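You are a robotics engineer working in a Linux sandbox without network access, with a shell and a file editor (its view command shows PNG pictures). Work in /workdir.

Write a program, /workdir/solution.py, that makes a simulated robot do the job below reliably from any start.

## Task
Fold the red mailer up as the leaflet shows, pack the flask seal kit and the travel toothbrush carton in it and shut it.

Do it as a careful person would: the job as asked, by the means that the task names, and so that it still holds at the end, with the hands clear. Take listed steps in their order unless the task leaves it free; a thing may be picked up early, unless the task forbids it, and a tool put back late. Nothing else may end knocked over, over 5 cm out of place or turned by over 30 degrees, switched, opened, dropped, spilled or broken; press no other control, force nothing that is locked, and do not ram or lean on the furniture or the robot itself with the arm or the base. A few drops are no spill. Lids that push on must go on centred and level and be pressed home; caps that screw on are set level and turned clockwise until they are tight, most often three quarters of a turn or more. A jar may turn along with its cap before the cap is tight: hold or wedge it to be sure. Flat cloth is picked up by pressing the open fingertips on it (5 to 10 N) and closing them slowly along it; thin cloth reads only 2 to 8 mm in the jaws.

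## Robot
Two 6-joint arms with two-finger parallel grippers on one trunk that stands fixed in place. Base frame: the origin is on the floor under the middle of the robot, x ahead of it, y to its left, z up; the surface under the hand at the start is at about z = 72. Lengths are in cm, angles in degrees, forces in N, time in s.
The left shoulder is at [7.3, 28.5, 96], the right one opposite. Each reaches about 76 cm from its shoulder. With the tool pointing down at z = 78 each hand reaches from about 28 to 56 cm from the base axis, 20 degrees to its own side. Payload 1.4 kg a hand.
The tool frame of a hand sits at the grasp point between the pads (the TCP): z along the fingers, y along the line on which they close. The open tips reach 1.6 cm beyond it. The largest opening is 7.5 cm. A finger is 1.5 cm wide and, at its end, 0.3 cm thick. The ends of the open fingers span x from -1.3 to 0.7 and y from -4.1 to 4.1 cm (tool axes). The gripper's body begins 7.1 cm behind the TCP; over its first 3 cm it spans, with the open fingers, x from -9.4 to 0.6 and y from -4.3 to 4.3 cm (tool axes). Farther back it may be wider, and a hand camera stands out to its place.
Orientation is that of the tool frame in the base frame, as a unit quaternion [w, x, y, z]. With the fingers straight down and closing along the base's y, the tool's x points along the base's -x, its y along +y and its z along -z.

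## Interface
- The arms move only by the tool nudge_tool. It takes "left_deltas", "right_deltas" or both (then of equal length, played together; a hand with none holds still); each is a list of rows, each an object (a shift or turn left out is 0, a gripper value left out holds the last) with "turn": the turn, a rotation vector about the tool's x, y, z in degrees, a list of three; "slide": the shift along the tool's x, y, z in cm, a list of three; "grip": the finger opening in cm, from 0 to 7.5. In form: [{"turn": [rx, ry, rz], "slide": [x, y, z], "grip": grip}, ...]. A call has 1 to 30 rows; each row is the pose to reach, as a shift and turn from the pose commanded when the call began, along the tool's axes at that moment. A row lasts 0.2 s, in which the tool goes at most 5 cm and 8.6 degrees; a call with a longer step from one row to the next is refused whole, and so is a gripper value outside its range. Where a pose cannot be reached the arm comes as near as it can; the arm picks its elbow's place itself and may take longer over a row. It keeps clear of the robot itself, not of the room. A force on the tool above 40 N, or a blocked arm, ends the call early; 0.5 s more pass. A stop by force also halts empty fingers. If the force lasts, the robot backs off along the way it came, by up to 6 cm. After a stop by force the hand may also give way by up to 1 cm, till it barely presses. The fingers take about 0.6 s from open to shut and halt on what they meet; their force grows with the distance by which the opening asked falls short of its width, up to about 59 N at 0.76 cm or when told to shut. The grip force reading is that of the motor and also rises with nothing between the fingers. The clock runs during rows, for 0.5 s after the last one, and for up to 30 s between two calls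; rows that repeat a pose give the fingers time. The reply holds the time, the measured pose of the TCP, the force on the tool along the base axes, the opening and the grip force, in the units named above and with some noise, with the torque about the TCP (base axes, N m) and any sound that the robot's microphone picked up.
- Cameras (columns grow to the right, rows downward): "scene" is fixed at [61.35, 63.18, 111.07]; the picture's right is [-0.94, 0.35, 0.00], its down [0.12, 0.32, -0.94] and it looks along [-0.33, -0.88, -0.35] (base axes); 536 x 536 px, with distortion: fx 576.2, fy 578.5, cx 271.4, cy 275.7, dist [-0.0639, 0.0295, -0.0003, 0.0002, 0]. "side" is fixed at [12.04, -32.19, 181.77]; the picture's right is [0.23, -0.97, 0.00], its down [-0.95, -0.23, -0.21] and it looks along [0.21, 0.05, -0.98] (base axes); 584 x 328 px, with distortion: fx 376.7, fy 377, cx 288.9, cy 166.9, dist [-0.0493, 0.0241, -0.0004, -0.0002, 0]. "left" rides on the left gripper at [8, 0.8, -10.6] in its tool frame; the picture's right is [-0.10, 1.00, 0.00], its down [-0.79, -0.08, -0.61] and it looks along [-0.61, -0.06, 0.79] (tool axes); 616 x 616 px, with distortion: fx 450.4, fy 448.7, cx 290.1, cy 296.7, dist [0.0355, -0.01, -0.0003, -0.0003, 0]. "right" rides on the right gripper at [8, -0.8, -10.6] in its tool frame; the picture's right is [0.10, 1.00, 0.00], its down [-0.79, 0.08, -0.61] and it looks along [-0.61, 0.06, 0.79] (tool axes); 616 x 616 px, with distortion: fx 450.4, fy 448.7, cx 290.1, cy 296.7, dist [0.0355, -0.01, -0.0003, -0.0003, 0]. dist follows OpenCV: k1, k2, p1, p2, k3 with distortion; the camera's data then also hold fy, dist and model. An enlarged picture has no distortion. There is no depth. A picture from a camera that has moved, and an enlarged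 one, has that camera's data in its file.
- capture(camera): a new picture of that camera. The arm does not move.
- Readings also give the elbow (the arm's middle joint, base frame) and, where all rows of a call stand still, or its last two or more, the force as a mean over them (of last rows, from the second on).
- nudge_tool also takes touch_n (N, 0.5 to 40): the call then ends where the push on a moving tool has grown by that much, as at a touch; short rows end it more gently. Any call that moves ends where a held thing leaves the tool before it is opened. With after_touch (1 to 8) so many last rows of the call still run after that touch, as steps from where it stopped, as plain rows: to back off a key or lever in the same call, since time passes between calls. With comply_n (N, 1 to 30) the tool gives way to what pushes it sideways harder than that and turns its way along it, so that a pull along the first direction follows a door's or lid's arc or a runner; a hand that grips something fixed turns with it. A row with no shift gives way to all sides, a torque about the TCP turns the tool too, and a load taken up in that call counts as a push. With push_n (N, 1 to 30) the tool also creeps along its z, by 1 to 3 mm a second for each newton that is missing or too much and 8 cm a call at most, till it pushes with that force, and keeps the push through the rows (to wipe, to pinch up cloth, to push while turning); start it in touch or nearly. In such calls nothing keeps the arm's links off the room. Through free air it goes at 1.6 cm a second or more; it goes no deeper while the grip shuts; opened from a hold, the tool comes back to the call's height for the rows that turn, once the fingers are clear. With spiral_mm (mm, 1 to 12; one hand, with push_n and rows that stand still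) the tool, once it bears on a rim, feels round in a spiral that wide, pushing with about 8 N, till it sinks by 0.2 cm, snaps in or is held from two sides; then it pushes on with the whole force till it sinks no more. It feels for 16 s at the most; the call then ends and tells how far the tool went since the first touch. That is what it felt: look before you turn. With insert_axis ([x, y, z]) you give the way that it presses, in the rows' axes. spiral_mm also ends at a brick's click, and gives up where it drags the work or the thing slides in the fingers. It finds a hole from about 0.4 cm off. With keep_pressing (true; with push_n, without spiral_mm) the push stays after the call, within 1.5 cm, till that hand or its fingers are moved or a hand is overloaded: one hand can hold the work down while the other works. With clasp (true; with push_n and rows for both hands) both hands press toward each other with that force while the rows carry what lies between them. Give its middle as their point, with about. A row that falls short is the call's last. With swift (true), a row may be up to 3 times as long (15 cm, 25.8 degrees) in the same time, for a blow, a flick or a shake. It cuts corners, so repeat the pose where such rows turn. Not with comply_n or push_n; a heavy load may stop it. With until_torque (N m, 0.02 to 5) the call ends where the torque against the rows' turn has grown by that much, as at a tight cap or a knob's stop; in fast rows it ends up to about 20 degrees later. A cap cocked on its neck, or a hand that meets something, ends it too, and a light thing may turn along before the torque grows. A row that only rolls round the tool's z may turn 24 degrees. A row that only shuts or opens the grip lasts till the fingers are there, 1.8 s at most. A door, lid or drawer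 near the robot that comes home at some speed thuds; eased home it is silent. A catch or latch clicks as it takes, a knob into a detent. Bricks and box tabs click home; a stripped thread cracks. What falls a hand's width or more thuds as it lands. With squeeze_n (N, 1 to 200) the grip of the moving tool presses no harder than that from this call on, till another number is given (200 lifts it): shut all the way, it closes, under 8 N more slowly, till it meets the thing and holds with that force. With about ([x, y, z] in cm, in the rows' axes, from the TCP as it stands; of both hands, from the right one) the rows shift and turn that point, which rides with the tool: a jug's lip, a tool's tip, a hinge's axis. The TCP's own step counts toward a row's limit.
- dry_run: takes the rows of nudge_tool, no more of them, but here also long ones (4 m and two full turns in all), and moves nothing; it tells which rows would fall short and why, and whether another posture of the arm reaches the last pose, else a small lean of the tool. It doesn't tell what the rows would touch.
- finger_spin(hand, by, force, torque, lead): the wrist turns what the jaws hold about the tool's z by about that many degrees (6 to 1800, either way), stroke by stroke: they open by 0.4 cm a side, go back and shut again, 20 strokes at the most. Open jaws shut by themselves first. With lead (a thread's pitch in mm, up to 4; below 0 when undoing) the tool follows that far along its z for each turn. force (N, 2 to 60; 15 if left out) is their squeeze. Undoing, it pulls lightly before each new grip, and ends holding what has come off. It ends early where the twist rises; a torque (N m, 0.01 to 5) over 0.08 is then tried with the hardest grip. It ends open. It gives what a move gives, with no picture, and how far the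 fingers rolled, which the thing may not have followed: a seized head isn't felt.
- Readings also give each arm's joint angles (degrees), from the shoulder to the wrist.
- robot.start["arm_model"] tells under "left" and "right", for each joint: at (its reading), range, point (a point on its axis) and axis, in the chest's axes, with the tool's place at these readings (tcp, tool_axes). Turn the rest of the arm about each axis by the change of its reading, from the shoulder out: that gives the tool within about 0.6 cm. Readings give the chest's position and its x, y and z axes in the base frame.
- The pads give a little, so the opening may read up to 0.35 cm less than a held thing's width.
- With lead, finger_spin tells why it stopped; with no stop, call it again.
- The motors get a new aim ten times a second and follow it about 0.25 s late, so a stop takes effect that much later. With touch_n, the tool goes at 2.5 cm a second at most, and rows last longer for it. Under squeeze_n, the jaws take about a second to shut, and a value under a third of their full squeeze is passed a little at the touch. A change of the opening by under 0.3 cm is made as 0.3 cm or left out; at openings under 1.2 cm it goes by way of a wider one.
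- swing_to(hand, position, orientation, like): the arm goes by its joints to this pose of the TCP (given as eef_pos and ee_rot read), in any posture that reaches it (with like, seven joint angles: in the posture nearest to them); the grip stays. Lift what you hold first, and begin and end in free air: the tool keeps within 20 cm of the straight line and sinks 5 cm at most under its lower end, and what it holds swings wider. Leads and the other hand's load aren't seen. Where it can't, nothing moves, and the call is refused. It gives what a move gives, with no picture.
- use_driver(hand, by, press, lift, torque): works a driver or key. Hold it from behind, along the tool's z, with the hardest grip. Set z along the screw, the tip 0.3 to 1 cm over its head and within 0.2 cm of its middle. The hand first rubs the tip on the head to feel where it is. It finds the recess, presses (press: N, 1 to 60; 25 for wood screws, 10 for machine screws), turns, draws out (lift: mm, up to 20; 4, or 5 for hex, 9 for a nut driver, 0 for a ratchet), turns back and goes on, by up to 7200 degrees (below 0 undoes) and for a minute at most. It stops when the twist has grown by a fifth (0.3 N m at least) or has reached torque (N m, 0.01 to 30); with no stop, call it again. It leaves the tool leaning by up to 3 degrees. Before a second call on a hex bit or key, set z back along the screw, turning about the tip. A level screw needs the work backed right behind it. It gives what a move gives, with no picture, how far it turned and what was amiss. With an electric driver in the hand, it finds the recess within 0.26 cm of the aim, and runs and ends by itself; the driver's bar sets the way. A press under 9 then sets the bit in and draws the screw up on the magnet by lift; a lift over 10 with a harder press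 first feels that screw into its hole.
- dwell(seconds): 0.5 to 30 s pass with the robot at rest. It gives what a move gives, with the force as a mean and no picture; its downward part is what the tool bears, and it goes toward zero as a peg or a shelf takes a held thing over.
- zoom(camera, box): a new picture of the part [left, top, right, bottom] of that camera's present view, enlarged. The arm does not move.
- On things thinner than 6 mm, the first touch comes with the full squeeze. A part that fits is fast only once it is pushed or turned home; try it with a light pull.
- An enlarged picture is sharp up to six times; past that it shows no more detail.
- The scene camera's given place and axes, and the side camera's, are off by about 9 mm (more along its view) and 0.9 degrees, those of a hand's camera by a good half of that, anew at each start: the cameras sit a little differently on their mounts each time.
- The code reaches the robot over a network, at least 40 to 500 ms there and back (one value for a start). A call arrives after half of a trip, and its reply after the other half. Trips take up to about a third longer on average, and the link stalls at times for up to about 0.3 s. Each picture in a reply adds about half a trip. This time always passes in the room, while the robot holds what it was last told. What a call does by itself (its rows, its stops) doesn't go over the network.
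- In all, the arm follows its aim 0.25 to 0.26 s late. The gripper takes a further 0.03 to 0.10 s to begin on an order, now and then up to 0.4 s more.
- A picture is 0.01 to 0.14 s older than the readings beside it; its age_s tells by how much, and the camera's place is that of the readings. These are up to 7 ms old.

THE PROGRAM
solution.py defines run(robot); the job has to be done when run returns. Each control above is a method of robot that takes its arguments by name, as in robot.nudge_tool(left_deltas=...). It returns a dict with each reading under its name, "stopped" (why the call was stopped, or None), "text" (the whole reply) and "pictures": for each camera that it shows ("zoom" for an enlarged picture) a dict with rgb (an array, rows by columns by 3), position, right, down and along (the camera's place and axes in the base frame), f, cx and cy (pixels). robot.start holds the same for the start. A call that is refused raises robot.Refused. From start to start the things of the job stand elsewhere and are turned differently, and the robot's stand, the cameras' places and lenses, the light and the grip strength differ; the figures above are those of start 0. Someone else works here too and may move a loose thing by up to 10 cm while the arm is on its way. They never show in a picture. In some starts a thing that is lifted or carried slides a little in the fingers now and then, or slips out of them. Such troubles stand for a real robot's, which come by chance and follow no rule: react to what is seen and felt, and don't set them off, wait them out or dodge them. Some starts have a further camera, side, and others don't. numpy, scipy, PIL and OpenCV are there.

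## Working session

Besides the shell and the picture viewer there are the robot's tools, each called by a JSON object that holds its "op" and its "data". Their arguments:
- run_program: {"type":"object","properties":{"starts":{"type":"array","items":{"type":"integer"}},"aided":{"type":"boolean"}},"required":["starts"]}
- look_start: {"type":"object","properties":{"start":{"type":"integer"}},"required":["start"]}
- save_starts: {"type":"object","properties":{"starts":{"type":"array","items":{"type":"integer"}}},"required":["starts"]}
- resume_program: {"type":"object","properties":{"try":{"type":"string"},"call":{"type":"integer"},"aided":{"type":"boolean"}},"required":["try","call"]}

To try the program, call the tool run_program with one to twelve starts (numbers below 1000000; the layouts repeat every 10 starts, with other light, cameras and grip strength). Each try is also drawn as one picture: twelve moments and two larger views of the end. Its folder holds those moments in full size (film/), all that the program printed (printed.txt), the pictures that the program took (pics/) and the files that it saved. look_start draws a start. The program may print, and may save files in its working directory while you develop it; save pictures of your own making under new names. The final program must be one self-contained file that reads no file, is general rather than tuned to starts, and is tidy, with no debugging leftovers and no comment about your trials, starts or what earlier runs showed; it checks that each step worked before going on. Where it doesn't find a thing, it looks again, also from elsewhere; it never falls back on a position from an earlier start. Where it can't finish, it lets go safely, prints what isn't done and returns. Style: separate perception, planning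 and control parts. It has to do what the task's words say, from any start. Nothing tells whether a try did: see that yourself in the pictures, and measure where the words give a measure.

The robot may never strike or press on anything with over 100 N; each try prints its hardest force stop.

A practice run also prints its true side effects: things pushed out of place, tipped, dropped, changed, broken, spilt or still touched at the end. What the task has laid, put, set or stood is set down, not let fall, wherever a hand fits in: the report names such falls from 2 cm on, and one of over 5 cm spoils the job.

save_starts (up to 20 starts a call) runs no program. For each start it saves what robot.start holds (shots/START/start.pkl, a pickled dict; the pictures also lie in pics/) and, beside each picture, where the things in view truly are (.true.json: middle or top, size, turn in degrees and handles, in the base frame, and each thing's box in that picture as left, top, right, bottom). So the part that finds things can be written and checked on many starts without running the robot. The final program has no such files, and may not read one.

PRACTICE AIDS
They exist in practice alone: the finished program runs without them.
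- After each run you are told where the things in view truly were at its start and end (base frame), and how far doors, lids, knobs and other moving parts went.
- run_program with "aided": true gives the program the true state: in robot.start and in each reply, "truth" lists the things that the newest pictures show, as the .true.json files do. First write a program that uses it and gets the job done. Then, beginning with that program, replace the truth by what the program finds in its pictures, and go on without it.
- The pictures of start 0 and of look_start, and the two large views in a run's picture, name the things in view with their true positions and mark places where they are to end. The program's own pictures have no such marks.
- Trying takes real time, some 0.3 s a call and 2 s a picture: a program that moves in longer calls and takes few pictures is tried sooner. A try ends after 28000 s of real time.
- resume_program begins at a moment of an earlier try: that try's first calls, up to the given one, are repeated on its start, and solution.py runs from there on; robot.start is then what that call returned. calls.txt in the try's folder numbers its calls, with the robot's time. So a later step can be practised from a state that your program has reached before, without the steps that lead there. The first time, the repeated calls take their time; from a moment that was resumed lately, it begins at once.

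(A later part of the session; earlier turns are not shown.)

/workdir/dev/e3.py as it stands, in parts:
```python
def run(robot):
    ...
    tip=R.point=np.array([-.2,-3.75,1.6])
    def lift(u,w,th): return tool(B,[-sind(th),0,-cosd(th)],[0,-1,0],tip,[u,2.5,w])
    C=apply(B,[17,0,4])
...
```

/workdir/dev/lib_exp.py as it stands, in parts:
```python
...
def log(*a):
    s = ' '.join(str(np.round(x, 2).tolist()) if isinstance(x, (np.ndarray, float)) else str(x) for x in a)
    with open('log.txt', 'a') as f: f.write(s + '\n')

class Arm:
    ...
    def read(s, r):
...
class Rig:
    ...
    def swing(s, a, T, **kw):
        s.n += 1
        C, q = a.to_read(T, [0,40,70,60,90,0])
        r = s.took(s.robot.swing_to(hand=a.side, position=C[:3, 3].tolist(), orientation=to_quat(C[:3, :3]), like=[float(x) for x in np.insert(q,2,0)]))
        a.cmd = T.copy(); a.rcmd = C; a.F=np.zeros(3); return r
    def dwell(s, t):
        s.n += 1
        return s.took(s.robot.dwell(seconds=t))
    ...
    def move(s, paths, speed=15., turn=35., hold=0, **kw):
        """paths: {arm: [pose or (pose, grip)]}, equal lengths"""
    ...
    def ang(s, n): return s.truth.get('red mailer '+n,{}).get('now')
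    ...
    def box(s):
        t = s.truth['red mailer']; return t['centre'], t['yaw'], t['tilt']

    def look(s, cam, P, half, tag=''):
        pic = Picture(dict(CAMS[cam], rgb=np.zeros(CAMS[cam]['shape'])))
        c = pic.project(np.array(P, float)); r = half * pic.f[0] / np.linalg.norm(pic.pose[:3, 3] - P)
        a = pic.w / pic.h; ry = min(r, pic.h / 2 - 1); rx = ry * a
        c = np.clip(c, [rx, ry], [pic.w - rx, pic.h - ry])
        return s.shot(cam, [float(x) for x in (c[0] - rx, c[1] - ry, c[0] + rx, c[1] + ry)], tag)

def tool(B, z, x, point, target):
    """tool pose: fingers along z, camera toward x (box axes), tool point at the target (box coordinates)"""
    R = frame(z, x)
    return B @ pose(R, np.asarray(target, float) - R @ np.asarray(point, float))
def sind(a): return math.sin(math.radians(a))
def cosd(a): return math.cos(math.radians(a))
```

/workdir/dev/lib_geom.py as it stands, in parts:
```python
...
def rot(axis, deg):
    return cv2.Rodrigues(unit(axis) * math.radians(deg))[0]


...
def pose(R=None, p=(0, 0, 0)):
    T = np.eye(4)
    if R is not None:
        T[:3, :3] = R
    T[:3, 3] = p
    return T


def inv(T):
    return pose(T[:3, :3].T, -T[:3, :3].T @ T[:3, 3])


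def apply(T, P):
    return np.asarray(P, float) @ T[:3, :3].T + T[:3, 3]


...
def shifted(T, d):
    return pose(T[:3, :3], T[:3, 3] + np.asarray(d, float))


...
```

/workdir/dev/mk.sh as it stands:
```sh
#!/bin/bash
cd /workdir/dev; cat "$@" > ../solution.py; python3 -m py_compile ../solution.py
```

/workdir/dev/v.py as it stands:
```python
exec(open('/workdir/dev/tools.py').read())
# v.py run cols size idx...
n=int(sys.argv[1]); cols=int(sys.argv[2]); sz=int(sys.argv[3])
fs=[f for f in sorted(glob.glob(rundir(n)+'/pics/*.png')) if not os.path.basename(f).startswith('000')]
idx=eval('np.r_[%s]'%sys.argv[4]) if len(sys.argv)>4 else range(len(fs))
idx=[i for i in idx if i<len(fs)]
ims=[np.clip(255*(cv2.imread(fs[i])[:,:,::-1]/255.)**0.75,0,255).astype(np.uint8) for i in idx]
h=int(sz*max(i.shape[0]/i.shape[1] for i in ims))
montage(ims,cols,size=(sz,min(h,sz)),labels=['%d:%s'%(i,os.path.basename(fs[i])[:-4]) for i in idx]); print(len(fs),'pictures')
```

View /tmp/a.png

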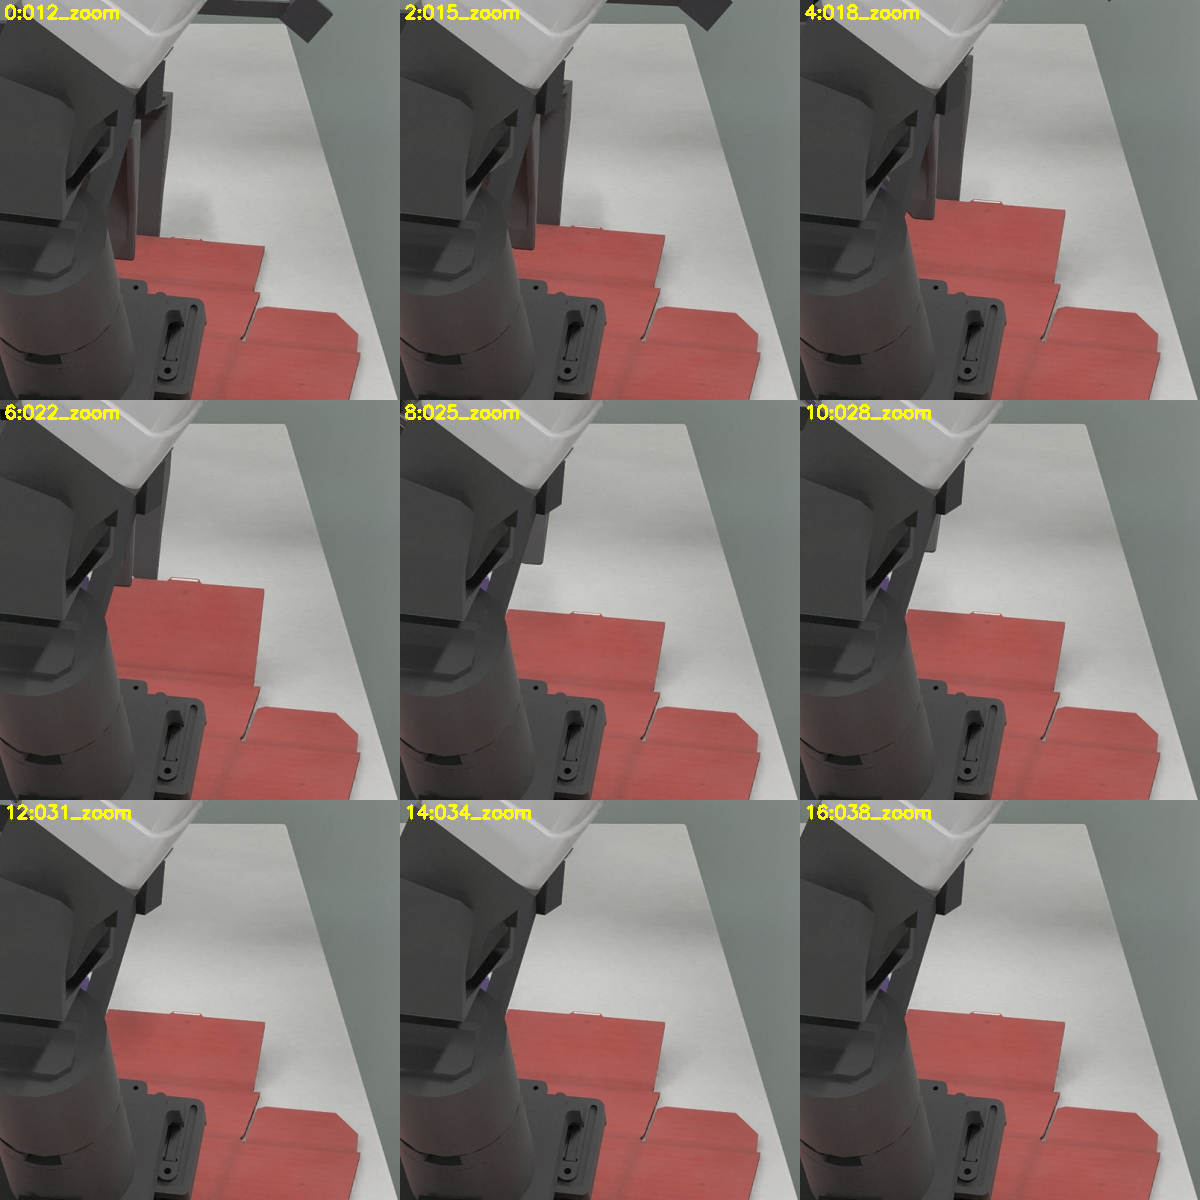

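```bash
cd /workdir; tail -3 runs/017_start4/calls.txt; cat > dev/e4.py <<'E'
def run(robot):
    g=Rig(robot); L,R=g.L,g.R
    B=pose(rot([0,0,1],-102.4),[45.6,6.1,72])
    bf=lambda *f: B[:3,:3]@np.array(f,float)
    hold=lambda w,u=-5: tool(B,[.7,0,-1],[1,0,0],[0,0,1.6],[u,0,w])
    g.swing(L,hold(6,1)); g.move({L:[(hold(2),5),hold(.55),(hold(.4),5,bf(0,0,-10))]},hold=3)
    tip=R.point=np.array([-.2,-3.75,1.6])
    tip=R.point=np.array([.45,0,1.6])
    def lift(u,w,th): return tool(B,[-sind(th),0,-cosd(th)],[-1,0,1],tip,[u,0,w])
    C=apply(B,[14,0,4])
    def st(*a):
        g.look('scene',C,13); g.look('side',C,15); log(*a,apply(inv(B)@R.meas,tip),R.force@B[:3,:3],[g.ang('right '+n) for n in ('outer wall','wall top','inner wall')],g.box())
    g.swing(R,lift(25,6,33)); g.move({R:[(lift(24,.6,33),3)]},hold=2); st('down')
    g.move({R:[lift(21.8,.6,33)]},hold=2); st('under')
    def arc(a,r,th=None): return lift(9.84+r*cosd(a),.13+r*sind(a),th or 45)
    g.move({R:[arc(8,11.3,36),arc(15,10.8,42)]},hold=2); st('15')
    g.move({R:[arc(25,10.8),arc(35,10.8)]},hold=2); st('35')
    g.move({R:[arc(45,10.8)]},hold=2); st('45')
    g.move({R:[arc(35,10.8),arc(25,10.8),arc(15,10.8)]},hold=2); st('free')
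    for A in (70,90,110,130):
        p=[arc(a,max(5.5,10.8-max(0,a-45)*.25)) for a in range(25 if A==70 else A-50,A+1,5)]
        g.move({R:p},hold=2); st(A)
        g.move({R:p[::-1][:7]},hold=2); st('free')
E
dev/mk.sh lib_geom.py lib_box.py s4.py lib_exp.py e4.py; python3 dev/mock.py 4
```

```text
33 31.8 s dwell
34 31.9 s zoom
35 31.9 s zoomTraceback (most recent call last):
  File "/workdir/dev/mock.py", line 36, in <module>
    m=Mock(int(sys.argv[1])); run(m); print('ok',m.calls,'calls')
                              ~~~^^^
  File "<string>", line 393, in run
  File "<string>", line 323, in move
  File "<string>", line 257, in to_read
RuntimeError: UNREACHABLE right 0.00 [  8.  35. 129.  -5.  49. 120.]
```

{"op": "resume_program", "data": {"try": "017_start4", "call": 30, "aided": true}}

```text
start 4: the program crashed; ended at 35 s after 21 calls; force stops 0; side effects: spares mailer is still touched; spares mailer right inner is still touched; picture: runs/018_start4/film.png
truly, at the start (base frame, cm): red mailer middle [45.6, 6.1, 72.1], turned -102.0 degrees; flask seal kit middle [56.2, 40.2, 72.9], turned -168.0 degrees; red mailer inside top [46.0, 6.0, 72.3], turned -102.0 degrees; travel toothbrush carton middle [52.6, -21.5, 72.9], turned -156.0 degrees; red mailer right inner wall middle [41.3, -13.3, 72.1], turned to -0.0 degrees (shut 90.0, open 0.0); red mailer right wall top middle [42.0, -10.0, 72.1], turned to -0.0 degrees (shut 90.0, open 0.0); red mailer left inner wall middle [49.9, 25.5, 72.1], turned to -0.0 degrees (shut 90.0, open 0.0)
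truly, at the end (base frame, cm): red mailer middle [45.6, 6.2, 72.1], turned -102.0 degrees; flask seal kit middle [56.2, 40.2, 72.9], turned -168.0 degrees; red mailer inside top [46.0, 6.1, 72.3], turned -102.0 degrees; travel toothbrush carton middle [52.6, -21.5, 72.9], turned -156.0 degrees; red mailer right inner wall middle [41.5, -12.6, 75.4], turned to 9.7 degrees (shut 90.0, open 0.0); red mailer right wall top middle [42.1, -9.8, 73.6], turned to 11.8 degrees (shut 90.0, open 0.0); red mailer left outer wall middle [48.4, 18.9, 72.2], turned to 0.0 degrees (shut 90.0, open 0.0); red mailer right outer wall middle [42.8, -6.4, 72.8], turned to 11.7 degrees (shut 90.0, open 0.0); red mailer front wall middle [37.5, 8.0, 72.2], turned to 0.0 degrees (shut 90.0, open 0.0); red mailer left front ear middle [40.2, 19.4, 72.2], turned to 0.0 degrees (shut 90.0, open 0.0); red mailer back wall middle [53.7, 4.4, 72.2], turned to 0.0 degrees (shut 90.0, open 0.0); red mailer left back ear middle [56.1, 15.9, 72.2], turned to 0.0 degrees (shut 90.0, open 0.0); red mailer left wall top middle [49.2, 22.3, 72.2], turned to -0.0 degrees (shut 90.0, open 0.0); red mailer right front ear middle [35.1, -3.5, 72.2], turned to 0.0 degrees (shut 90.0, open 0.0); red mailer right back ear middle [51.1, -7.0, 72.2], turned to 0.0 degrees (shut 90.0, open 0.0); red mailer left inner wall middle [49.9, 25.6, 72.2], turned to -0.0 degrees (shut 90.0, open 0.0)
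truly, parts that move: red mailer right inner wall turns from 90 (shut) to 0 (open) degrees: -0 at the start, -0 to 15.4 on the way, 9.7 at the end; red mailer right wall top turns from 90 (shut) to 0 (open) degrees: -0 at the start, -0 to 20 on the way, 11.8 at the end; red mailer left inner wall turns from 90 (shut) to 0 (open) degrees: -0 at the start, -0 to -0 on the way, -0 at the end; red mailer front wall turns from 90 (shut) to 0 (open) degrees: 0 at the start, 0 to 0 on the way, 0 at the end; red mailer back wall turns from 90 (shut) to 0 (open) degrees: -0 at the start, -0 to -0 on the way, 0 at the end; red mailer right outer wall turns from 90 (shut) to 0 (open) degrees: -0 at the start, -0 to 28.1 on the way, 11.7 at the end; red mailer left outer wall turns from 90 (shut) to 0 (open) degrees: -0 at the start, -0 to -0 on the way, 0 at the end; red mailer right front ear turns from 90 (shut) to 0 (open) degrees: -0 at the start, -0 to -0 on the way, 0 at the end
Traceback (most recent call last):
  File "solution.py", line 393, in run
    g.move({R:p},hold=2); st(A)
    ~~~~~~^^^^^^^^^^^^^^
  File "solution.py", line 323, in move
    last[a], q = a.to_read(T, q, F)
                 ~~~~~~~~~^^^^^^^^^
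  File "solution.py", line 257, in to_read
    if e>0.1 or s.kin.margin(q)<0: raise RuntimeError('UNREACHABLE %s %.2f %s'%(s.side,e,np.round(q)))
                                   ^^^^^^^^^^^^^^^^^^^^^^^^^^^^^^^^^^^^^^^^^^^^^^^^^^^^^^^^^^^^^^^^^^^
RuntimeError: UNREACHABLE right 0.00 [  8.  35. 129.  -5.  49. 120.]
```

```bash
cd /workdir; cat runs/018_start4/log.txt; python3 dev/v.py 18 5 320 0:30:2
```

```text
down [24.02, 0.08, 0.8] [0.56, -0.87, 1.27] [0.0, 7.9, 6.2] ([45.6, 6.1, 72.1], -102.0, 0)
under [22.34, -0.07, 0.72] [4.65, -4.08, 4.15] [-0.0, 8.2, 6.6] ([45.6, 6.2, 72.1], -102.0, 0)
15 [20.58, 0.13, 2.88] [1.41, 0.76, 2.03] [5.1, 17.3, 14.0] ([45.6, 6.2, 72.1], -102.0, 0)
35 [19.02, 0.02, 5.94] [0.84, 2.63, -3.23] [19.0, 20.0, 15.4] ([45.6, 6.2, 72.1], -102.0, 0)
45 [17.89, -0.2, 7.14] [1.1, 1.65, -3.46] [28.1, 20.0, 15.4] ([45.6, 6.2, 72.1], -102.0, 0)
free [20.26, -0.11, 2.91] [-0.77, -2.52, 2.35] [11.7, 11.8, 9.7] ([45.6, 6.2, 72.1], -102.0, 0)
12 pictures
```

View /tmp/a.png

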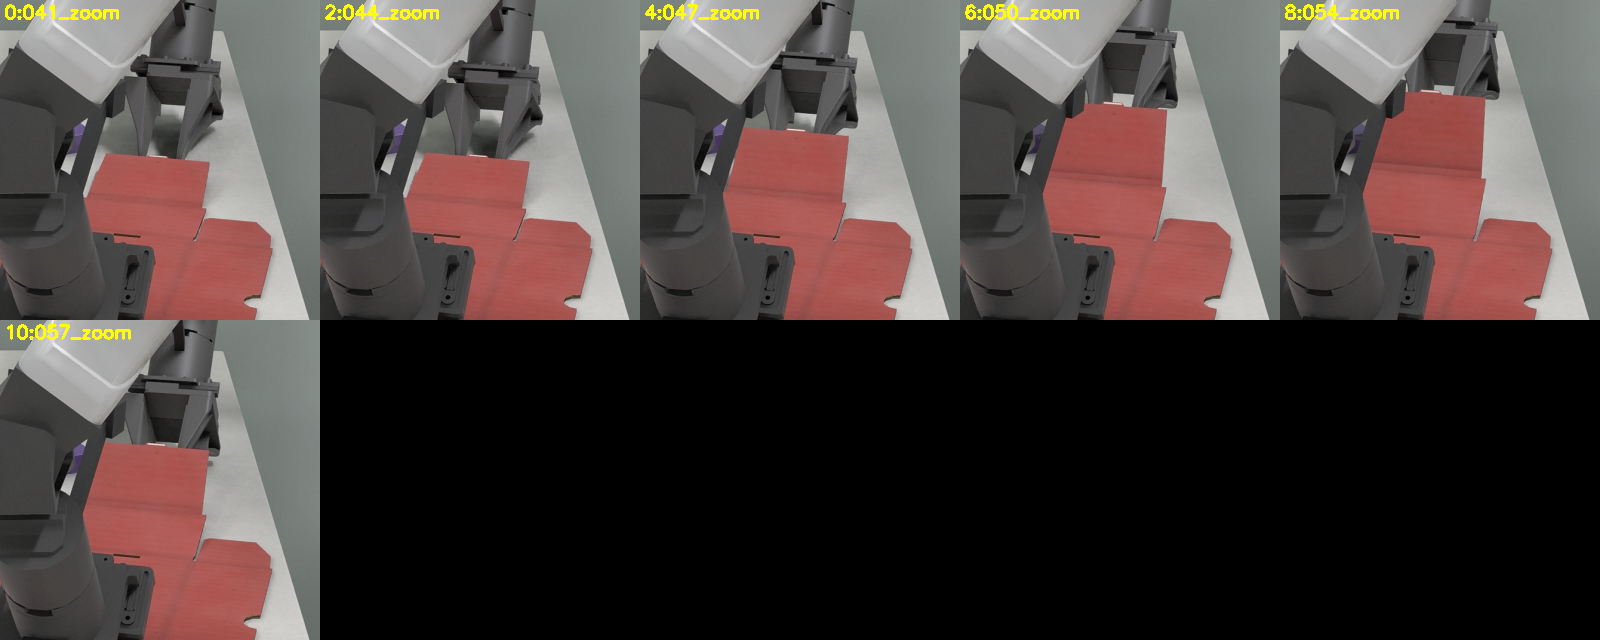

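```bash
cd /workdir; tail -3 runs/018_start4/calls.txt; cat > dev/e4.py <<'E'
def run(robot):
    g=Rig(robot); L,R=g.L,g.R
    B=pose(rot([0,0,1],-102.4),[45.6,6.1,72])
    bf=lambda *f: B[:3,:3]@np.array(f,float)
    tip=R.point=np.array([.45,0,1.6])
    def lift(u,w,th): return tool(B,[-sind(th),.15,-cosd(th)],[-1,-.3,1],tip,[u,0,w])
    C=apply(B,[10,0,5])
    def st(*a):
        g.look('scene',C,13); g.look('side',C,15); log(*a,apply(inv(B)@R.meas,tip),R.force@B[:3,:3],[g.ang('right '+n) for n in ('outer wall','wall top','inner wall')],g.box())
    def arc(a,r,th=None): return lift(9.84+r*cosd(a),.13+r*sind(a),th or 45)
    g.move({R:[arc(15,10.8)]},hold=2); st('start')
    rr=lambda a: max(5.5,10.8-max(0,a-45)*.25)
    for A in (65,80,95,110,125,140):
        p=[arc(a,rr(a)) for a in range(25 if A==65 else A-50,A+1,5)]
        g.move({R:p},hold=2); st(A)
        g.move({R:p[::-1][:8 if A<90 else 10]},hold=2); st('free')
E
dev/mk.sh lib_geom.py lib_box.py s4.py lib_exp.py e4.py; python3 dev/mock.py 4
```

```text
49 34.9 s nudge_tool
50 34.9 s zoom
51 35.0 s zoomTraceback (most recent call last):
  File "/workdir/dev/mock.py", line 36, in <module>
    m=Mock(int(sys.argv[1])); run(m); print('ok',m.calls,'calls')
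                              ~~~^^^
  File "<string>", line 386, in run
  File "<string>", line 323, in move
  File "<string>", line 257, in to_read
RuntimeError: UNREACHABLE right 0.00 [ 12.  34. 135. -23.  55. 118.]
```

```bash
cd /workdir; python3 - <<'E'
s=open('dev/e4.py').read()
s=s.replace("[-sind(th),.15,-cosd(th)],[-1,-.3,1]","[-sind(th),0,-cosd(th)],[0,-1,0]").replace("np.array([.45,0,1.6])","np.array([-.2,0,1.6])")
s=s.replace("g.move({R:[arc(15,10.8)]},hold=2); st('start')","g.move({R:[(shifted(R.cmd,bf(5,0,3)),0)]},hold=2); g.move({R:[lift(26,4,45)]}); st('start'); g.move({R:[arc(15,11.5)]})")
open('dev/e4.py','w').write(s)
E
dev/mk.sh lib_geom.py lib_box.py s4.py lib_exp.py e4.py; python3 dev/mock.py 4
```

```text
ok 41 calls
```

{"op": "resume_program", "data": {"try": "018_start4", "call": 49, "aided": true}}

```text
start 4: the program ran to its end; ended at 78 s after 41 calls; force stops 0; side effects: spares mailer is still touched; spares mailer right side is still touched; picture: runs/019_start4/film.png
truly, at the start (base frame, cm): red mailer middle [45.6, 6.1, 72.1], turned -102.0 degrees; flask seal kit middle [56.2, 40.2, 72.9], turned -168.0 degrees; red mailer inside top [46.0, 6.0, 72.3], turned -102.0 degrees; travel toothbrush carton middle [52.6, -21.5, 72.9], turned -156.0 degrees; red mailer right inner wall middle [41.3, -13.3, 72.1], turned to -0.0 degrees (shut 90.0, open 0.0); red mailer right wall top middle [42.0, -10.0, 72.1], turned to -0.0 degrees (shut 90.0, open 0.0); red mailer left inner wall middle [49.9, 25.5, 72.1], turned to -0.0 degrees (shut 90.0, open 0.0)
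truly, at the end (base frame, cm): red mailer middle [45.7, 6.2, 72.1], turned -102.0 degrees; flask seal kit middle [56.2, 40.2, 72.9], turned -168.0 degrees; red mailer inside top [46.0, 6.1, 72.3], turned -102.0 degrees; travel toothbrush carton middle [52.6, -21.5, 72.9], turned -156.0 degrees; red mailer right wall top middle [43.7, -2.5, 78.7], turned to 11.0 degrees (shut 90.0, open 0.0); red mailer right outer wall middle [43.6, -3.0, 75.3], turned to 97.6 degrees (shut 90.0, open 0.0); red mailer right inner wall middle [44.1, -1.0, 81.8], turned to 8.9 degrees (shut 90.0, open 0.0); red mailer left outer wall middle [48.4, 18.9, 72.2], turned to 0.0 degrees (shut 90.0, open 0.0); red mailer front wall middle [37.6, 8.0, 72.2], turned to 0.0 degrees (shut 90.0, open 0.0); red mailer left front ear middle [40.2, 19.4, 72.2], turned to 0.0 degrees (shut 90.0, open 0.0); red mailer right front ear middle [35.2, -3.5, 72.2], turned to 0.0 degrees (shut 90.0, open 0.0); red mailer back wall middle [53.8, 4.4, 72.1], turned to -0.0 degrees (shut 90.0, open 0.0); red mailer right back ear middle [51.1, -7.0, 72.2], turned to 0.0 degrees (shut 90.0, open 0.0); red mailer left back ear middle [56.1, 15.9, 72.2], turned to 0.0 degrees (shut 90.0, open 0.0); red mailer left wall top middle [49.2, 22.3, 72.2], turned to -0.0 degrees (shut 90.0, open 0.0); red mailer left inner wall middle [49.9, 25.6, 72.2], turned to -0.0 degrees (shut 90.0, open 0.0)
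truly, parts that move: red mailer right inner wall turns from 90 (shut) to 0 (open) degrees: -0 at the start, -0 to 15.4 on the way, 8.9 at the end; red mailer right wall top turns from 90 (shut) to 0 (open) degrees: -0 at the start, -0 to 20 on the way, 11 at the end; red mailer left inner wall turns from 90 (shut) to 0 (open) degrees: -0 at the start, -0 to -0 on the way, -0 at the end; red mailer front wall turns from 90 (shut) to 0 (open) degrees: 0 at the start, 0 to 0 on the way, 0 at the end; red mailer back wall turns from 90 (shut) to 0 (open) degrees: 0 at the start, 0 to 0 on the way, -0 at the end; red mailer right outer wall turns from 90 (shut) to 0 (open) degrees: -0 at the start, -0 to 135.9 on the way, 97.6 at the end; red mailer left outer wall turns from 90 (shut) to 0 (open) degrees: 0 at the start, 0 to 0 on the way, 0 at the end; red mailer right front ear turns from 90 (shut) to 0 (open) degrees: 0 at the start, 0 to 0 on the way, 0 at the end
```

```bash
cd /workdir; cat runs/019_start4/log.txt; python3 dev/v.py 19 5 320 0:30:2
```

```text
start [26.11, -0.09, 3.76] [0.85, -3.4, 1.8] [10.3, 10.9, 9.0] ([45.6, 6.2, 72.1], -102.0, 0)
65 [12.82, 0.1, 6.28] [4.9, -1.86, 6.43] [63.7, 13.2, 9.2] ([45.6, 6.2, 72.1], -102.0, 0)
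free [19.11, 0.02, 5.8] [0.23, -0.95, 1.64] [29.1, 11.0, 9.1] ([45.6, 6.2, 72.1], -102.0, 0)
80 [10.68, -0.04, 6.9] [2.8, -1.44, 4.16] [83.0, 12.6, 9.2] ([45.6, 6.2, 72.1], -102.0, 0)
free [17.41, 0.14, 7.55] [-1.95, 3.32, -2.41] [40.1, 11.0, 9.0] ([45.6, 6.2, 72.1], -102.0, 0)
95 [9.37, 0.11, 6.33] [2.44, -2.41, 2.64] [95.1, 11.2, 9.0] ([45.6, 6.2, 72.1], -102.0, 0)
free [15.89, 0.21, 7.22] [-1.69, 3.09, -2.34] [47.2, 10.9, 8.9] ([45.6, 6.2, 72.1], -102.0, 0)
110 [8.0, 0.05, 6.08] [2.42, -1.94, 3.19] [108.1, 11.0, 8.9] ([45.7, 6.2, 72.1], -102.0, 0)
free [12.43, 0.09, 5.07] [-1.36, 2.91, -2.57] [65.6, 11.0, 8.9] ([45.7, 6.2, 72.1], -102.0, 0)
125 [7.09, -0.06, 4.83] [2.98, -1.77, 2.35] [121.3, 11.0, 8.9] ([45.7, 6.2, 72.1], -102.0, 0)
free [10.87, -0.01, 5.21] [-0.98, 1.56, -1.69] [81.9, 11.0, 8.9] ([45.7, 6.2, 72.1], -102.0, 0)
140 [5.92, -0.07, 4.05] [3.23, -2.6, 2.19] [135.9, 11.0, 8.9] ([45.7, 6.2, 72.1], -102.0, 0)
free [9.45, 0.0, 5.36] [-1.8, 2.1, -1.62] [97.6, 11.0, 8.9] ([45.7, 6.2, 72.1], -102.0, 0)
26 pictures
```

View /tmp/a.png

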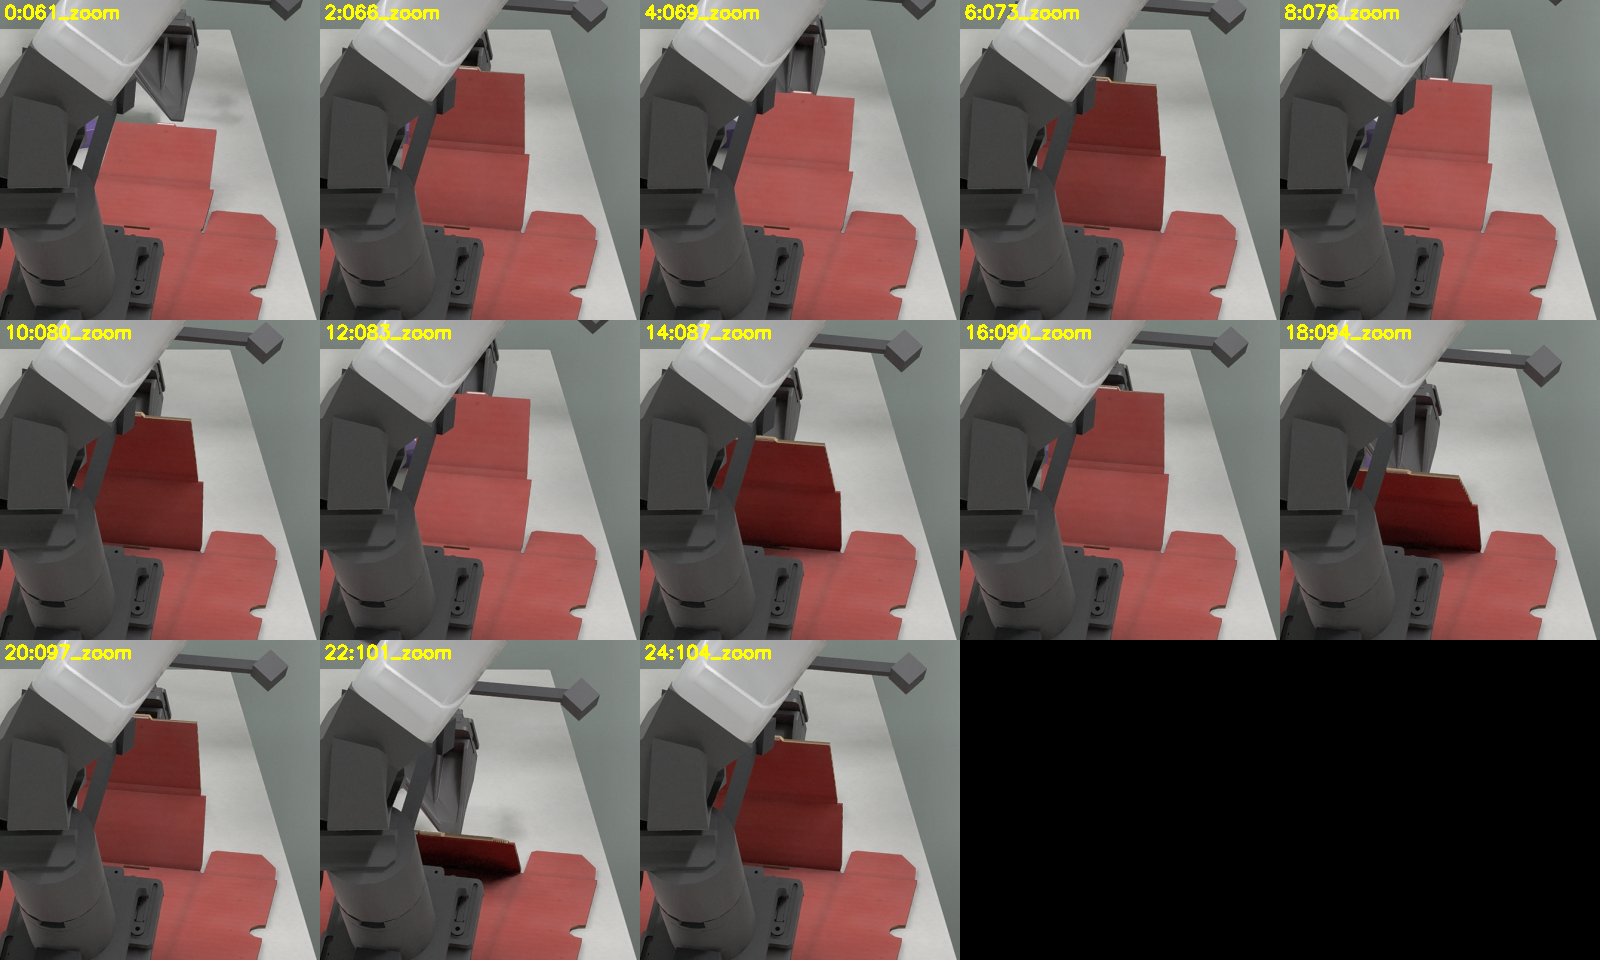

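```bash
cd /workdir; tail -3 runs/019_start4/calls.txt; cat > dev/e4.py <<'E'
def run(robot):
    g=Rig(robot); L,R=g.L,g.R
    B=pose(rot([0,0,1],-102.4),[45.6,6.1,72])
    bf=lambda *f: B[:3,:3]@np.array(f,float)
    tip=R.point=np.array([-.2,0,1.6])
    def lift(u,w,th): return tool(B,[-sind(th),0,-cosd(th)],[0,-1,0],tip,[u,0,w])
    C=apply(B,[10,0,5])
    def st(*a):
        g.look('side',C,15); log(*a,apply(inv(B)@R.meas,tip),R.force@B[:3,:3],[g.ang('right '+n) for n in ('outer wall','wall top','inner wall')],g.box())
    def arc(a,r,th=None): return lift(9.84+r*cosd(a),.13+r*sind(a),th or 45)
    def free():
        g.move({R:[arc(90,5.5),arc(60,6),lift(22,5,45)]},hold=2); st('free')
    def go(A,r=5.5):
        g.move({R:[arc(a,r,45 if a<130 else 30) for a in range(60,A+1,10)]},hold=2); st('at',A)
    g.move({R:[arc(60,6),lift(22,5,45)]},hold=2); st('free'); g.dwell(20); st('20s')
    go(140); g.dwell(20); st('held'); free()
    go(140); free()
    go(160); free()
    go(170,5); free()
E
dev/mk.sh lib_geom.py lib_box.py s4.py lib_exp.py e4.py; python3 dev/mock.py 4
```

```text
88 77.8 s nudge_tool
89 77.8 s zoom
90 77.9 s zoom
ok 22 calls
```

{"op": "resume_program", "data": {"try": "019_start4", "call": 88, "aided": true}}

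```text
start 4: the program ran to its end; ended at 149 s after 22 calls; force stops 0; side effects: spares mailer is still touched; picture: runs/020_start4/film.png
truly, at the start (base frame, cm): red mailer middle [45.6, 6.1, 72.1], turned -102.0 degrees; flask seal kit middle [56.2, 40.2, 72.9], turned -168.0 degrees; red mailer inside top [46.0, 6.0, 72.3], turned -102.0 degrees; travel toothbrush carton middle [52.6, -21.5, 72.9], turned -156.0 degrees; red mailer right inner wall middle [41.3, -13.3, 72.1], turned to -0.0 degrees (shut 90.0, open 0.0); red mailer right wall top middle [42.0, -10.0, 72.1], turned to -0.0 degrees (shut 90.0, open 0.0); red mailer left inner wall middle [49.9, 25.5, 72.1], turned to -0.0 degrees (shut 90.0, open 0.0)
truly, at the end (base frame, cm): red mailer middle [45.7, 6.3, 72.1], turned -102.0 degrees; flask seal kit middle [56.2, 40.2, 72.9], turned -168.0 degrees; red mailer inside top [46.1, 6.2, 72.3], turned -102.0 degrees; travel toothbrush carton middle [52.6, -21.5, 72.9], turned -156.0 degrees; red mailer left outer wall middle [48.5, 19.0, 72.2], turned to 0.0 degrees (shut 90.0, open 0.0); red mailer front wall middle [37.6, 8.0, 72.2], turned to 0.0 degrees (shut 90.0, open 0.0); red mailer left front ear middle [40.2, 19.5, 72.2], turned to 0.0 degrees (shut 90.0, open 0.0); red mailer back wall middle [53.8, 4.5, 72.1], turned to -0.0 degrees (shut 90.0, open 0.0); red mailer left back ear middle [56.2, 16.0, 72.2], turned to 0.0 degrees (shut 90.0, open 0.0); red mailer left wall top middle [49.2, 22.4, 72.2], turned to -0.0 degrees (shut 90.0, open 0.0); red mailer right wall top middle [43.4, -4.1, 78.8], turned to 10.7 degrees (shut 90.0, open 0.0); red mailer right outer wall middle [43.5, -3.7,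 75.3], turned to 83.1 degrees (shut 90.0, open 0.0); red mailer right inner wall middle [43.6, -3.4, 82.1], turned to 8.8 degrees (shut 90.0, open 0.0); red mailer left inner wall middle [49.9, 25.7, 72.2], turned to -0.0 degrees (shut 90.0, open 0.0); red mailer right front ear middle [35.2, -3.5, 72.2], turned to 0.0 degrees (shut 90.0, open 0.0); red mailer right back ear middle [51.2, -7.0, 72.2], turned to 0.0 degrees (shut 90.0, open 0.0)
truly, parts that move: red mailer right inner wall turns from 90 (shut) to 0 (open) degrees: -0 at the start, -0 to 9.7 on the way, 8.8 at the end; red mailer right wall top turns from 90 (shut) to 0 (open) degrees: -0 at the start, -0 to 13.2 on the way, 10.7 at the end; red mailer left inner wall turns from 90 (shut) to 0 (open) degrees: -0 at the start, -0 to -0 on the way, -0 at the end; red mailer left outer wall turns from 90 (shut) to 0 (open) degrees: 0 at the start, 0 to 0 on the way, 0 at the end; red mailer right outer wall turns from 90 (shut) to 0 (open) degrees: 11.7 at the start, 10.3 to 141.7 on the way, 83.1 at the end; red mailer front wall turns from 90 (shut) to 0 (open) degrees: 0 at the start, 0 to 0 on the way, 0 at the end; red mailer left front ear turns from 90 (shut) to 0 (open) degrees: 0 at the start, 0 to 0 on the way, 0 at the end; red mailer back wall turns from 90 (shut) to 0 (open) degrees: 0 at the start, 0 to 0 on the way, -0 at the end
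```

```bash
cd /workdir; cat runs/020_start4/log.txt
```

```text
free [21.92, 0.2, 5.01] [-0.83, 3.07, -2.65] [72.7, 11.0, 8.9] ([45.7, 6.2, 72.1], -102.0, 0)
20s [21.92, 0.17, 5.04] [-0.37, 1.33, -1.16] [72.7, 11.0, 8.9] ([45.7, 6.2, 72.1], -102.0, 0)
at 140 [5.73, -0.13, 4.34] [3.68, -3.09, 1.87] [135.5, 11.0, 8.9] ([45.7, 6.2, 72.1], -102.0, 0)
held [5.7, -0.12, 4.31] [1.98, -1.41, 1.24] [136.0, 11.0, 8.9] ([45.7, 6.2, 72.1], -102.0, 0)
free [22.08, 0.13, 5.1] [-0.32, 1.47, -2.41] [80.6, 10.9, 8.9] ([45.7, 6.2, 72.1], -102.0, 0)
at 140 [5.74, -0.07, 4.37] [4.49, -4.37, 2.24] [135.3, 10.9, 8.9] ([45.7, 6.2, 72.1], -102.0, 0)
free [21.82, 0.23, 4.83] [-0.63, 2.1, -1.29] [80.6, 10.9, 8.8] ([45.7, 6.2, 72.1], -102.0, 0)
at 160 [5.25, -0.09, 3.77] [9.34, -5.76, 8.27] [141.5, 10.9, 8.8] ([45.7, 6.2, 72.1], -102.0, 0)
free [21.83, 0.12, 4.9] [-0.86, 2.14, -1.95] [82.2, 10.8, 8.8] ([45.7, 6.2, 72.1], -102.0, 0)
at 170 [5.56, -0.11, 3.39] [9.58, -4.44, 11.44] [141.7, 10.8, 8.8] ([45.7, 6.3, 72.1], -102.0, 0)
free [21.87, 0.07, 4.86] [-0.63, 2.59, -2.73] [83.1, 10.7, 8.8] ([45.7, 6.3, 72.1], -102.0, 0)
```

```bash
cd /workdir; tail -2 runs/020_start4/calls.txt; cat > dev/e4.py <<'E'
def run(robot):
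    g=Rig(robot); L,R=g.L,g.R
    B=pose(rot([0,0,1],-102.4),[45.7,6.3,72])
    tip=R.point=np.array([-.2,0,1.6])
    def lift(u,w,th): return tool(B,[-sind(th),0,-cosd(th)],[0,-1,0],tip,[u,0,w])
    C=apply(B,[10,0,5])
    def st(*a):
        g.look('side',C,15); log(*a,apply(inv(B)@R.meas,tip),R.force@B[:3,:3],[g.ang('right '+n) for n in ('outer wall','wall top','inner wall')],g.box())
    def arc(a,r,th=45): return lift(9.84+r*cosd(a),.13+r*sind(a),th)
    def free():
        g.move({R:[arc(90,5.5),arc(60,6),lift(22,5,45)]},hold=2); st('free')
    def go(A,r=5.5):
        g.move({R:[arc(a,r,45 if a<130 else 30) for a in range(60,A+1,10)]},hold=2); st('at',A)
    for k in range(2):
        go(150); g.dwell(30); st('held'); free()
    g.move({R:[lift(20,17,20),lift(4,17,0),arc(115,12,0)]},hold=2); st('inside')
    for A in (70,50,30,10):
        g.move({R:[arc(a,11.5,0) for a in range(110,A-1,-10)]},hold=2); st('back',A)
        g.move({R:[arc(a,11.5,0) for a in range(A,111,10)]},hold=2); st('free')
E
dev/mk.sh lib_geom.py lib_box.py s4.py lib_exp.py e4.py; python3 dev/mock.py 4
```

```text
109 149.0 s nudge_tool
110 149.0 s zoomTraceback (most recent call last):
  File "/workdir/dev/mock.py", line 36, in <module>
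    m=Mock(int(sys.argv[1])); run(m); print('ok',m.calls,'calls')
                              ~~~^^^
  File "<string>", line 387, in run
  File "<string>", line 323, in move
  File "<string>", line 257, in to_read
RuntimeError: UNREACHABLE right 4.14 [37. 60. 31. 79. 90. 51.]
```

{"op": "resume_program", "data": {"try": "020_start4", "call": 109, "aided": true}}

```text
start 4: the program crashed; ended at 224 s after 12 calls; force stops 0; side effects: spares mailer is still touched; picture: runs/021_start4/film.png
truly, at the start (base frame, cm): red mailer middle [45.6, 6.1, 72.1], turned -102.0 degrees; flask seal kit middle [56.2, 40.2, 72.9], turned -168.0 degrees; red mailer inside top [46.0, 6.0, 72.3], turned -102.0 degrees; travel toothbrush carton middle [52.6, -21.5, 72.9], turned -156.0 degrees; red mailer right inner wall middle [41.3, -13.3, 72.1], turned to -0.0 degrees (shut 90.0, open 0.0); red mailer right wall top middle [42.0, -10.0, 72.1], turned to -0.0 degrees (shut 90.0, open 0.0); red mailer left inner wall middle [49.9, 25.5, 72.1], turned to -0.0 degrees (shut 90.0, open 0.0)
truly, at the end (base frame, cm): red mailer middle [45.7, 6.3, 72.1], turned -102.0 degrees; flask seal kit middle [56.2, 40.2, 72.9], turned -168.0 degrees; red mailer inside top [46.1, 6.2, 72.3], turned -102.0 degrees; travel toothbrush carton middle [52.6, -21.5, 72.9], turned -156.0 degrees; red mailer left outer wall middle [48.5, 19.0, 72.2], turned to 0.0 degrees (shut 90.0, open 0.0); red mailer front wall middle [37.6, 8.0, 72.1], turned to 0.0 degrees (shut 90.0, open 0.0); red mailer left front ear middle [40.3, 19.5, 72.2], turned to 0.0 degrees (shut 90.0, open 0.0); red mailer back wall middle [53.8, 4.5, 72.1], turned to -0.0 degrees (shut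 90.0, open 0.0); red mailer left back ear middle [56.2, 16.0, 72.2], turned to 0.0 degrees (shut 90.0, open 0.0); red mailer left wall top middle [49.2, 22.4, 72.2], turned to -0.0 degrees (shut 90.0, open 0.0); red mailer right wall top middle [43.5, -4.0, 78.8], turned to 10.6 degrees (shut 90.0, open 0.0); red mailer right outer wall middle [43.5, -3.7, 75.3], turned to 83.1 degrees (shut 90.0, open 0.0); red mailer right inner wall middle [43.6, -3.4, 82.1], turned to 8.7 degrees (shut 90.0, open 0.0); red mailer left inner wall middle [50.0, 25.7, 72.2], turned to -0.0 degrees (shut 90.0, open 0.0); red mailer right front ear middle [35.2, -3.5, 72.2], turned to 0.0 degrees (shut 90.0, open 0.0); red mailer right back ear middle [51.2, -6.9, 72.2], turned to 0.0 degrees (shut 90.0, open 0.0)
truly, parts that move: red mailer right inner wall turns from 90 (shut) to 0 (open) degrees: -0 at the start, -0 to 8.9 on the way, 8.7 at the end; red mailer right wall top turns from 90 (shut) to 0 (open) degrees: -0 at the start, -0 to 11 on the way, 10.6 at the end; red mailer left inner wall turns from 90 (shut) to 0 (open) degrees: -0 at the start, -0 to -0 on the way, -0 at the end; red mailer right outer wall turns from 90 (shut) to 0 (open) degrees: 97.6 at the start, 72.7 to 141.7 on the way, 83.1 at the end; red mailer left outer wall turns from 90 (shut) to 0 (open) degrees: 0 at the start, 0 to 0 on the way, 0 at the end; red mailer front wall turns from 90 (shut) to 0 (open) degrees: 0 at the start, 0 to 0 on the way, 0 at the end; red mailer left front ear turns from 90 (shut) to 0 (open) degrees: 0 at the start, 0 to 0 on the way, 0 at the end; red mailer right front ear turns from 90 (shut) to 0 (open) degrees: 0 at the start, 0 to 0 on the way, 0 at the end
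Traceback (most recent call last):
  File "solution.py", line 387, in run
    g.move({R:[lift(20,17,20),lift(4,17,0),arc(115,12,0)]},hold=2); st('inside')
    ~~~~~~^^^^^^^^^^^^^^^^^^^^^^^^^^^^^^^^^^^^^^^^^^^^^^^^^^^^^^^^
  File "solution.py", line 323, in move
    last[a], q = a.to_read(T, q, F)
                 ~~~~~~~~~^^^^^^^^^
  File "solution.py", line 257, in to_read
    if e>0.1 or s.kin.margin(q)<0: raise RuntimeError('UNREACHABLE %s %.2f %s'%(s.side,e,np.round(q)))
                                   ^^^^^^^^^^^^^^^^^^^^^^^^^^^^^^^^^^^^^^^^^^^^^^^^^^^^^^^^^^^^^^^^^^^
RuntimeError: UNREACHABLE right 4.14 [37. 60. 31. 79. 90. 51.]
```

```bash
cd /workdir; cat runs/021_start4/log.txt; cat shots/4/pics/000_side.true.json | head -c 600
```

```text
at 150 [5.43, -0.19, 4.01] [6.38, -4.97, 4.18] [140.5, 10.7, 8.7] ([45.7, 6.3, 72.1], -102.0, 0)
held [5.44, -0.18, 4.03] [4.51, -2.93, 3.63] [140.4, 10.7, 8.7] ([45.7, 6.3, 72.1], -102.0, 0)
free [22.13, -0.08, 5.09] [-0.94, 3.26, -2.67] [83.1, 10.7, 8.7] ([45.7, 6.3, 72.1], -102.0, 0)
at 150 [5.47, -0.17, 4.06] [5.66, -4.92, 3.46] [139.9, 10.7, 8.7] ([45.7, 6.3, 72.1], -102.0, 0)
held [5.43, -0.16, 4.05] [3.82, -2.22, 3.23] [140.0, 10.7, 8.7] ([45.7, 6.3, 72.1], -102.0, 0)
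free [21.95, -0.1, 4.98] [-0.72, 2.33, -1.4] [83.1, 10.6, 8.7] ([45.7, 6.3, 72.1], -102.0, 0)
{"time_s": 0.0, "things": [{"name": "red mailer", "centre": [45.6, 6.1, 72.1], "size": [19.6, 10.3, 0.3], "yaw": -102.0, "tilt": 0, "foot_top_z": [72.0, 72.3], "box": [240, 137, 291, 191]}, {"name": "flask seal kit", "centre": [56.2, 40.2, 72.9], "size": [7.5, 5.2, 1.8], "yaw": -168.0, "tilt": 0, "foot_top_z": [72.0, 73.8], "box": [209, 82, 230, 104]}, {"name": "red mailer inside", "top": [46.0, 6.0, 72.3], "size": [15.2, 7.6], "yaw": -102.0}, {"name": "travel toothbrush carton", "centre": [52.6, -21.5, 72.9], "size": [12.5, 3.2, 1.8], "yaw": -156.0, "tilt": 0, "foot_top_z": [72.0, 73.8], "box
```

```bash
cd /workdir; tail -2 runs/021_start4/calls.txt; python3 - <<'E'
s=open('dev/e4.py').read()
s=s.replace("""    for k in range(2):
        go(150); g.dwell(30); st('held'); free()
""","")
s=s.replace("def lift(u,w,th): return tool(B,[-sind(th),0,-cosd(th)]","def lift(u,w,th): return tool(B,[-sind(th),.35,-cosd(th)]")
s=s.replace("lift(20,17,20),lift(4,17,0),arc(115,12,0)","lift(20,15,20),lift(4,15,10),arc(115,12,8)").replace("arc(a,11.5,0)","arc(a,11.5,8)")
open('dev/e4.py','w').write(s)
E
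dev/mk.sh lib_geom.py lib_box.py s4.py lib_exp.py e4.py; python3 dev/mock.py 4
```

```text
120 224.0 s nudge_tool
121 224.0 s zoom
ok 18 calls
```

{"op": "resume_program", "data": {"try": "021_start4", "call": 120, "aided": true}}

```text
start 4: the program ran to its end; ended at 249 s after 18 calls; force stops 0; side effects: spares mailer is still touched; picture: runs/022_start4/film.png
truly, at the start (base frame, cm): red mailer middle [45.6, 6.1, 72.1], turned -102.0 degrees; flask seal kit middle [56.2, 40.2, 72.9], turned -168.0 degrees; red mailer inside top [46.0, 6.0, 72.3], turned -102.0 degrees; travel toothbrush carton middle [52.6, -21.5, 72.9], turned -156.0 degrees; red mailer right inner wall middle [41.3, -13.3, 72.1], turned to -0.0 degrees (shut 90.0, open 0.0); red mailer right wall top middle [42.0, -10.0, 72.1], turned to -0.0 degrees (shut 90.0, open 0.0); red mailer left inner wall middle [49.9, 25.5, 72.1], turned to -0.0 degrees (shut 90.0, open 0.0)
truly, at the end (base frame, cm): red mailer middle [45.7, 6.3, 72.1], turned -102.0 degrees; flask seal kit middle [56.2, 40.2, 72.9], turned -168.0 degrees; red mailer inside top [46.1, 6.2, 72.3], turned -102.0 degrees; travel toothbrush carton middle [52.6, -21.5, 72.9], turned -156.0 degrees; red mailer left outer wall middle [48.5, 19.0, 72.2], turned to 0.0 degrees (shut 90.0, open 0.0); red mailer front wall middle [37.6, 8.0, 72.1], turned to 0.0 degrees (shut 90.0, open 0.0); red mailer left front ear middle [40.3, 19.5, 72.2], turned to 0.0 degrees (shut 90.0, open 0.0); red mailer back wall middle [53.8, 4.5, 72.1], turned to -0.0 degrees (shut 90.0, open 0.0); red mailer left back ear middle [56.2, 16.0, 72.2], turned to 0.0 degrees (shut 90.0, open 0.0); red mailer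 left wall top middle [49.2, 22.4, 72.2], turned to -0.0 degrees (shut 90.0, open 0.0); red mailer right outer wall middle [43.0, -6.1, 73.6], turned to 26.6 degrees (shut 90.0, open 0.0); red mailer right wall top middle [42.4, -9.1, 75.2], turned to 7.2 degrees (shut 90.0, open 0.0); red mailer left inner wall middle [50.0, 25.7, 72.2], turned to -0.0 degrees (shut 90.0, open 0.0); red mailer right inner wall middle [41.8, -11.7, 77.3], turned to 6.1 degrees (shut 90.0, open 0.0); red mailer right front ear middle [35.2, -3.5, 72.2], turned to 0.0 degrees (shut 90.0, open 0.0); red mailer right back ear middle [51.2, -6.9, 72.2], turned to 0.0 degrees (shut 90.0, open 0.0)
truly, parts that move: red mailer right inner wall turns from 90 (shut) to 0 (open) degrees: -0 at the start, -0 to 8.8 on the way, 6.1 at the end; red mailer right wall top turns from 90 (shut) to 0 (open) degrees: -0 at the start, -0 to 10.7 on the way, 7.2 at the end; red mailer left inner wall turns from 90 (shut) to 0 (open) degrees: -0 at the start, -0 to -0 on the way, -0 at the end; red mailer left outer wall turns from 90 (shut) to 0 (open) degrees: 0 at the start, 0 to 0 on the way, 0 at the end; red mailer front wall turns from 90 (shut) to 0 (open) degrees: 0 at the start, 0 to 0 on the way, 0 at the end; red mailer left front ear turns from 90 (shut) to 0 (open) degrees: 0 at the start, 0 to 0 on the way, 0 at the end; red mailer back wall turns from 90 (shut) to 0 (open) degrees: -0 at the start, -0 to -0 on the way, -0 at the end; red mailer left back ear turns from 90 (shut) to 0 (open) degrees: 0 at the start, 0 to 0 on the way, 0 at the end
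```

```bash
cd /workdir; cat runs/022_start4/log.txt
```

```text
inside [4.88, -0.06, 12.03] [-2.25, 1.71, 1.17] [83.1, 10.6, 8.7] ([45.7, 6.3, 72.1], -102.0, 0)
back 70 [13.86, -0.09, 11.08] [-3.89, 3.03, -0.46] [60.8, 8.9, 7.4] ([45.7, 6.3, 72.1], -102.0, 0)
free [6.04, -0.14, 11.62] [5.5, -4.11, -0.4] [65.0, 8.9, 7.4] ([45.7, 6.3, 72.1], -102.0, 0)
back 50 [17.25, -0.05, 9.23] [-3.17, 3.19, -0.85] [42.7, 7.8, 6.6] ([45.7, 6.3, 72.1], -102.0, 0)
free [6.16, -0.0, 11.62] [5.23, -3.82, -0.24] [63.8, 7.8, 6.6] ([45.7, 6.3, 72.1], -102.0, 0)
back 30 [19.64, 0.21, 6.51] [0.66, -1.88, 1.91] [25.2, 7.2, 6.1] ([45.7, 6.3, 72.1], -102.0, 0)
free [6.02, -0.15, 11.45] [4.47, -3.04, -0.61] [47.9, 7.2, 6.1] ([45.7, 6.3, 72.1], -102.0, 0)
back 10 [20.97, 0.15, 2.82] [-1.17, 0.18, 1.84] [5.5, 7.2, 6.1] ([45.7, 6.3, 72.1], -102.0, 0)
free [6.08, -0.16, 11.64] [4.63, -3.08, -0.58] [26.6, 7.2, 6.1] ([45.7, 6.3, 72.1], -102.0, 0)
```

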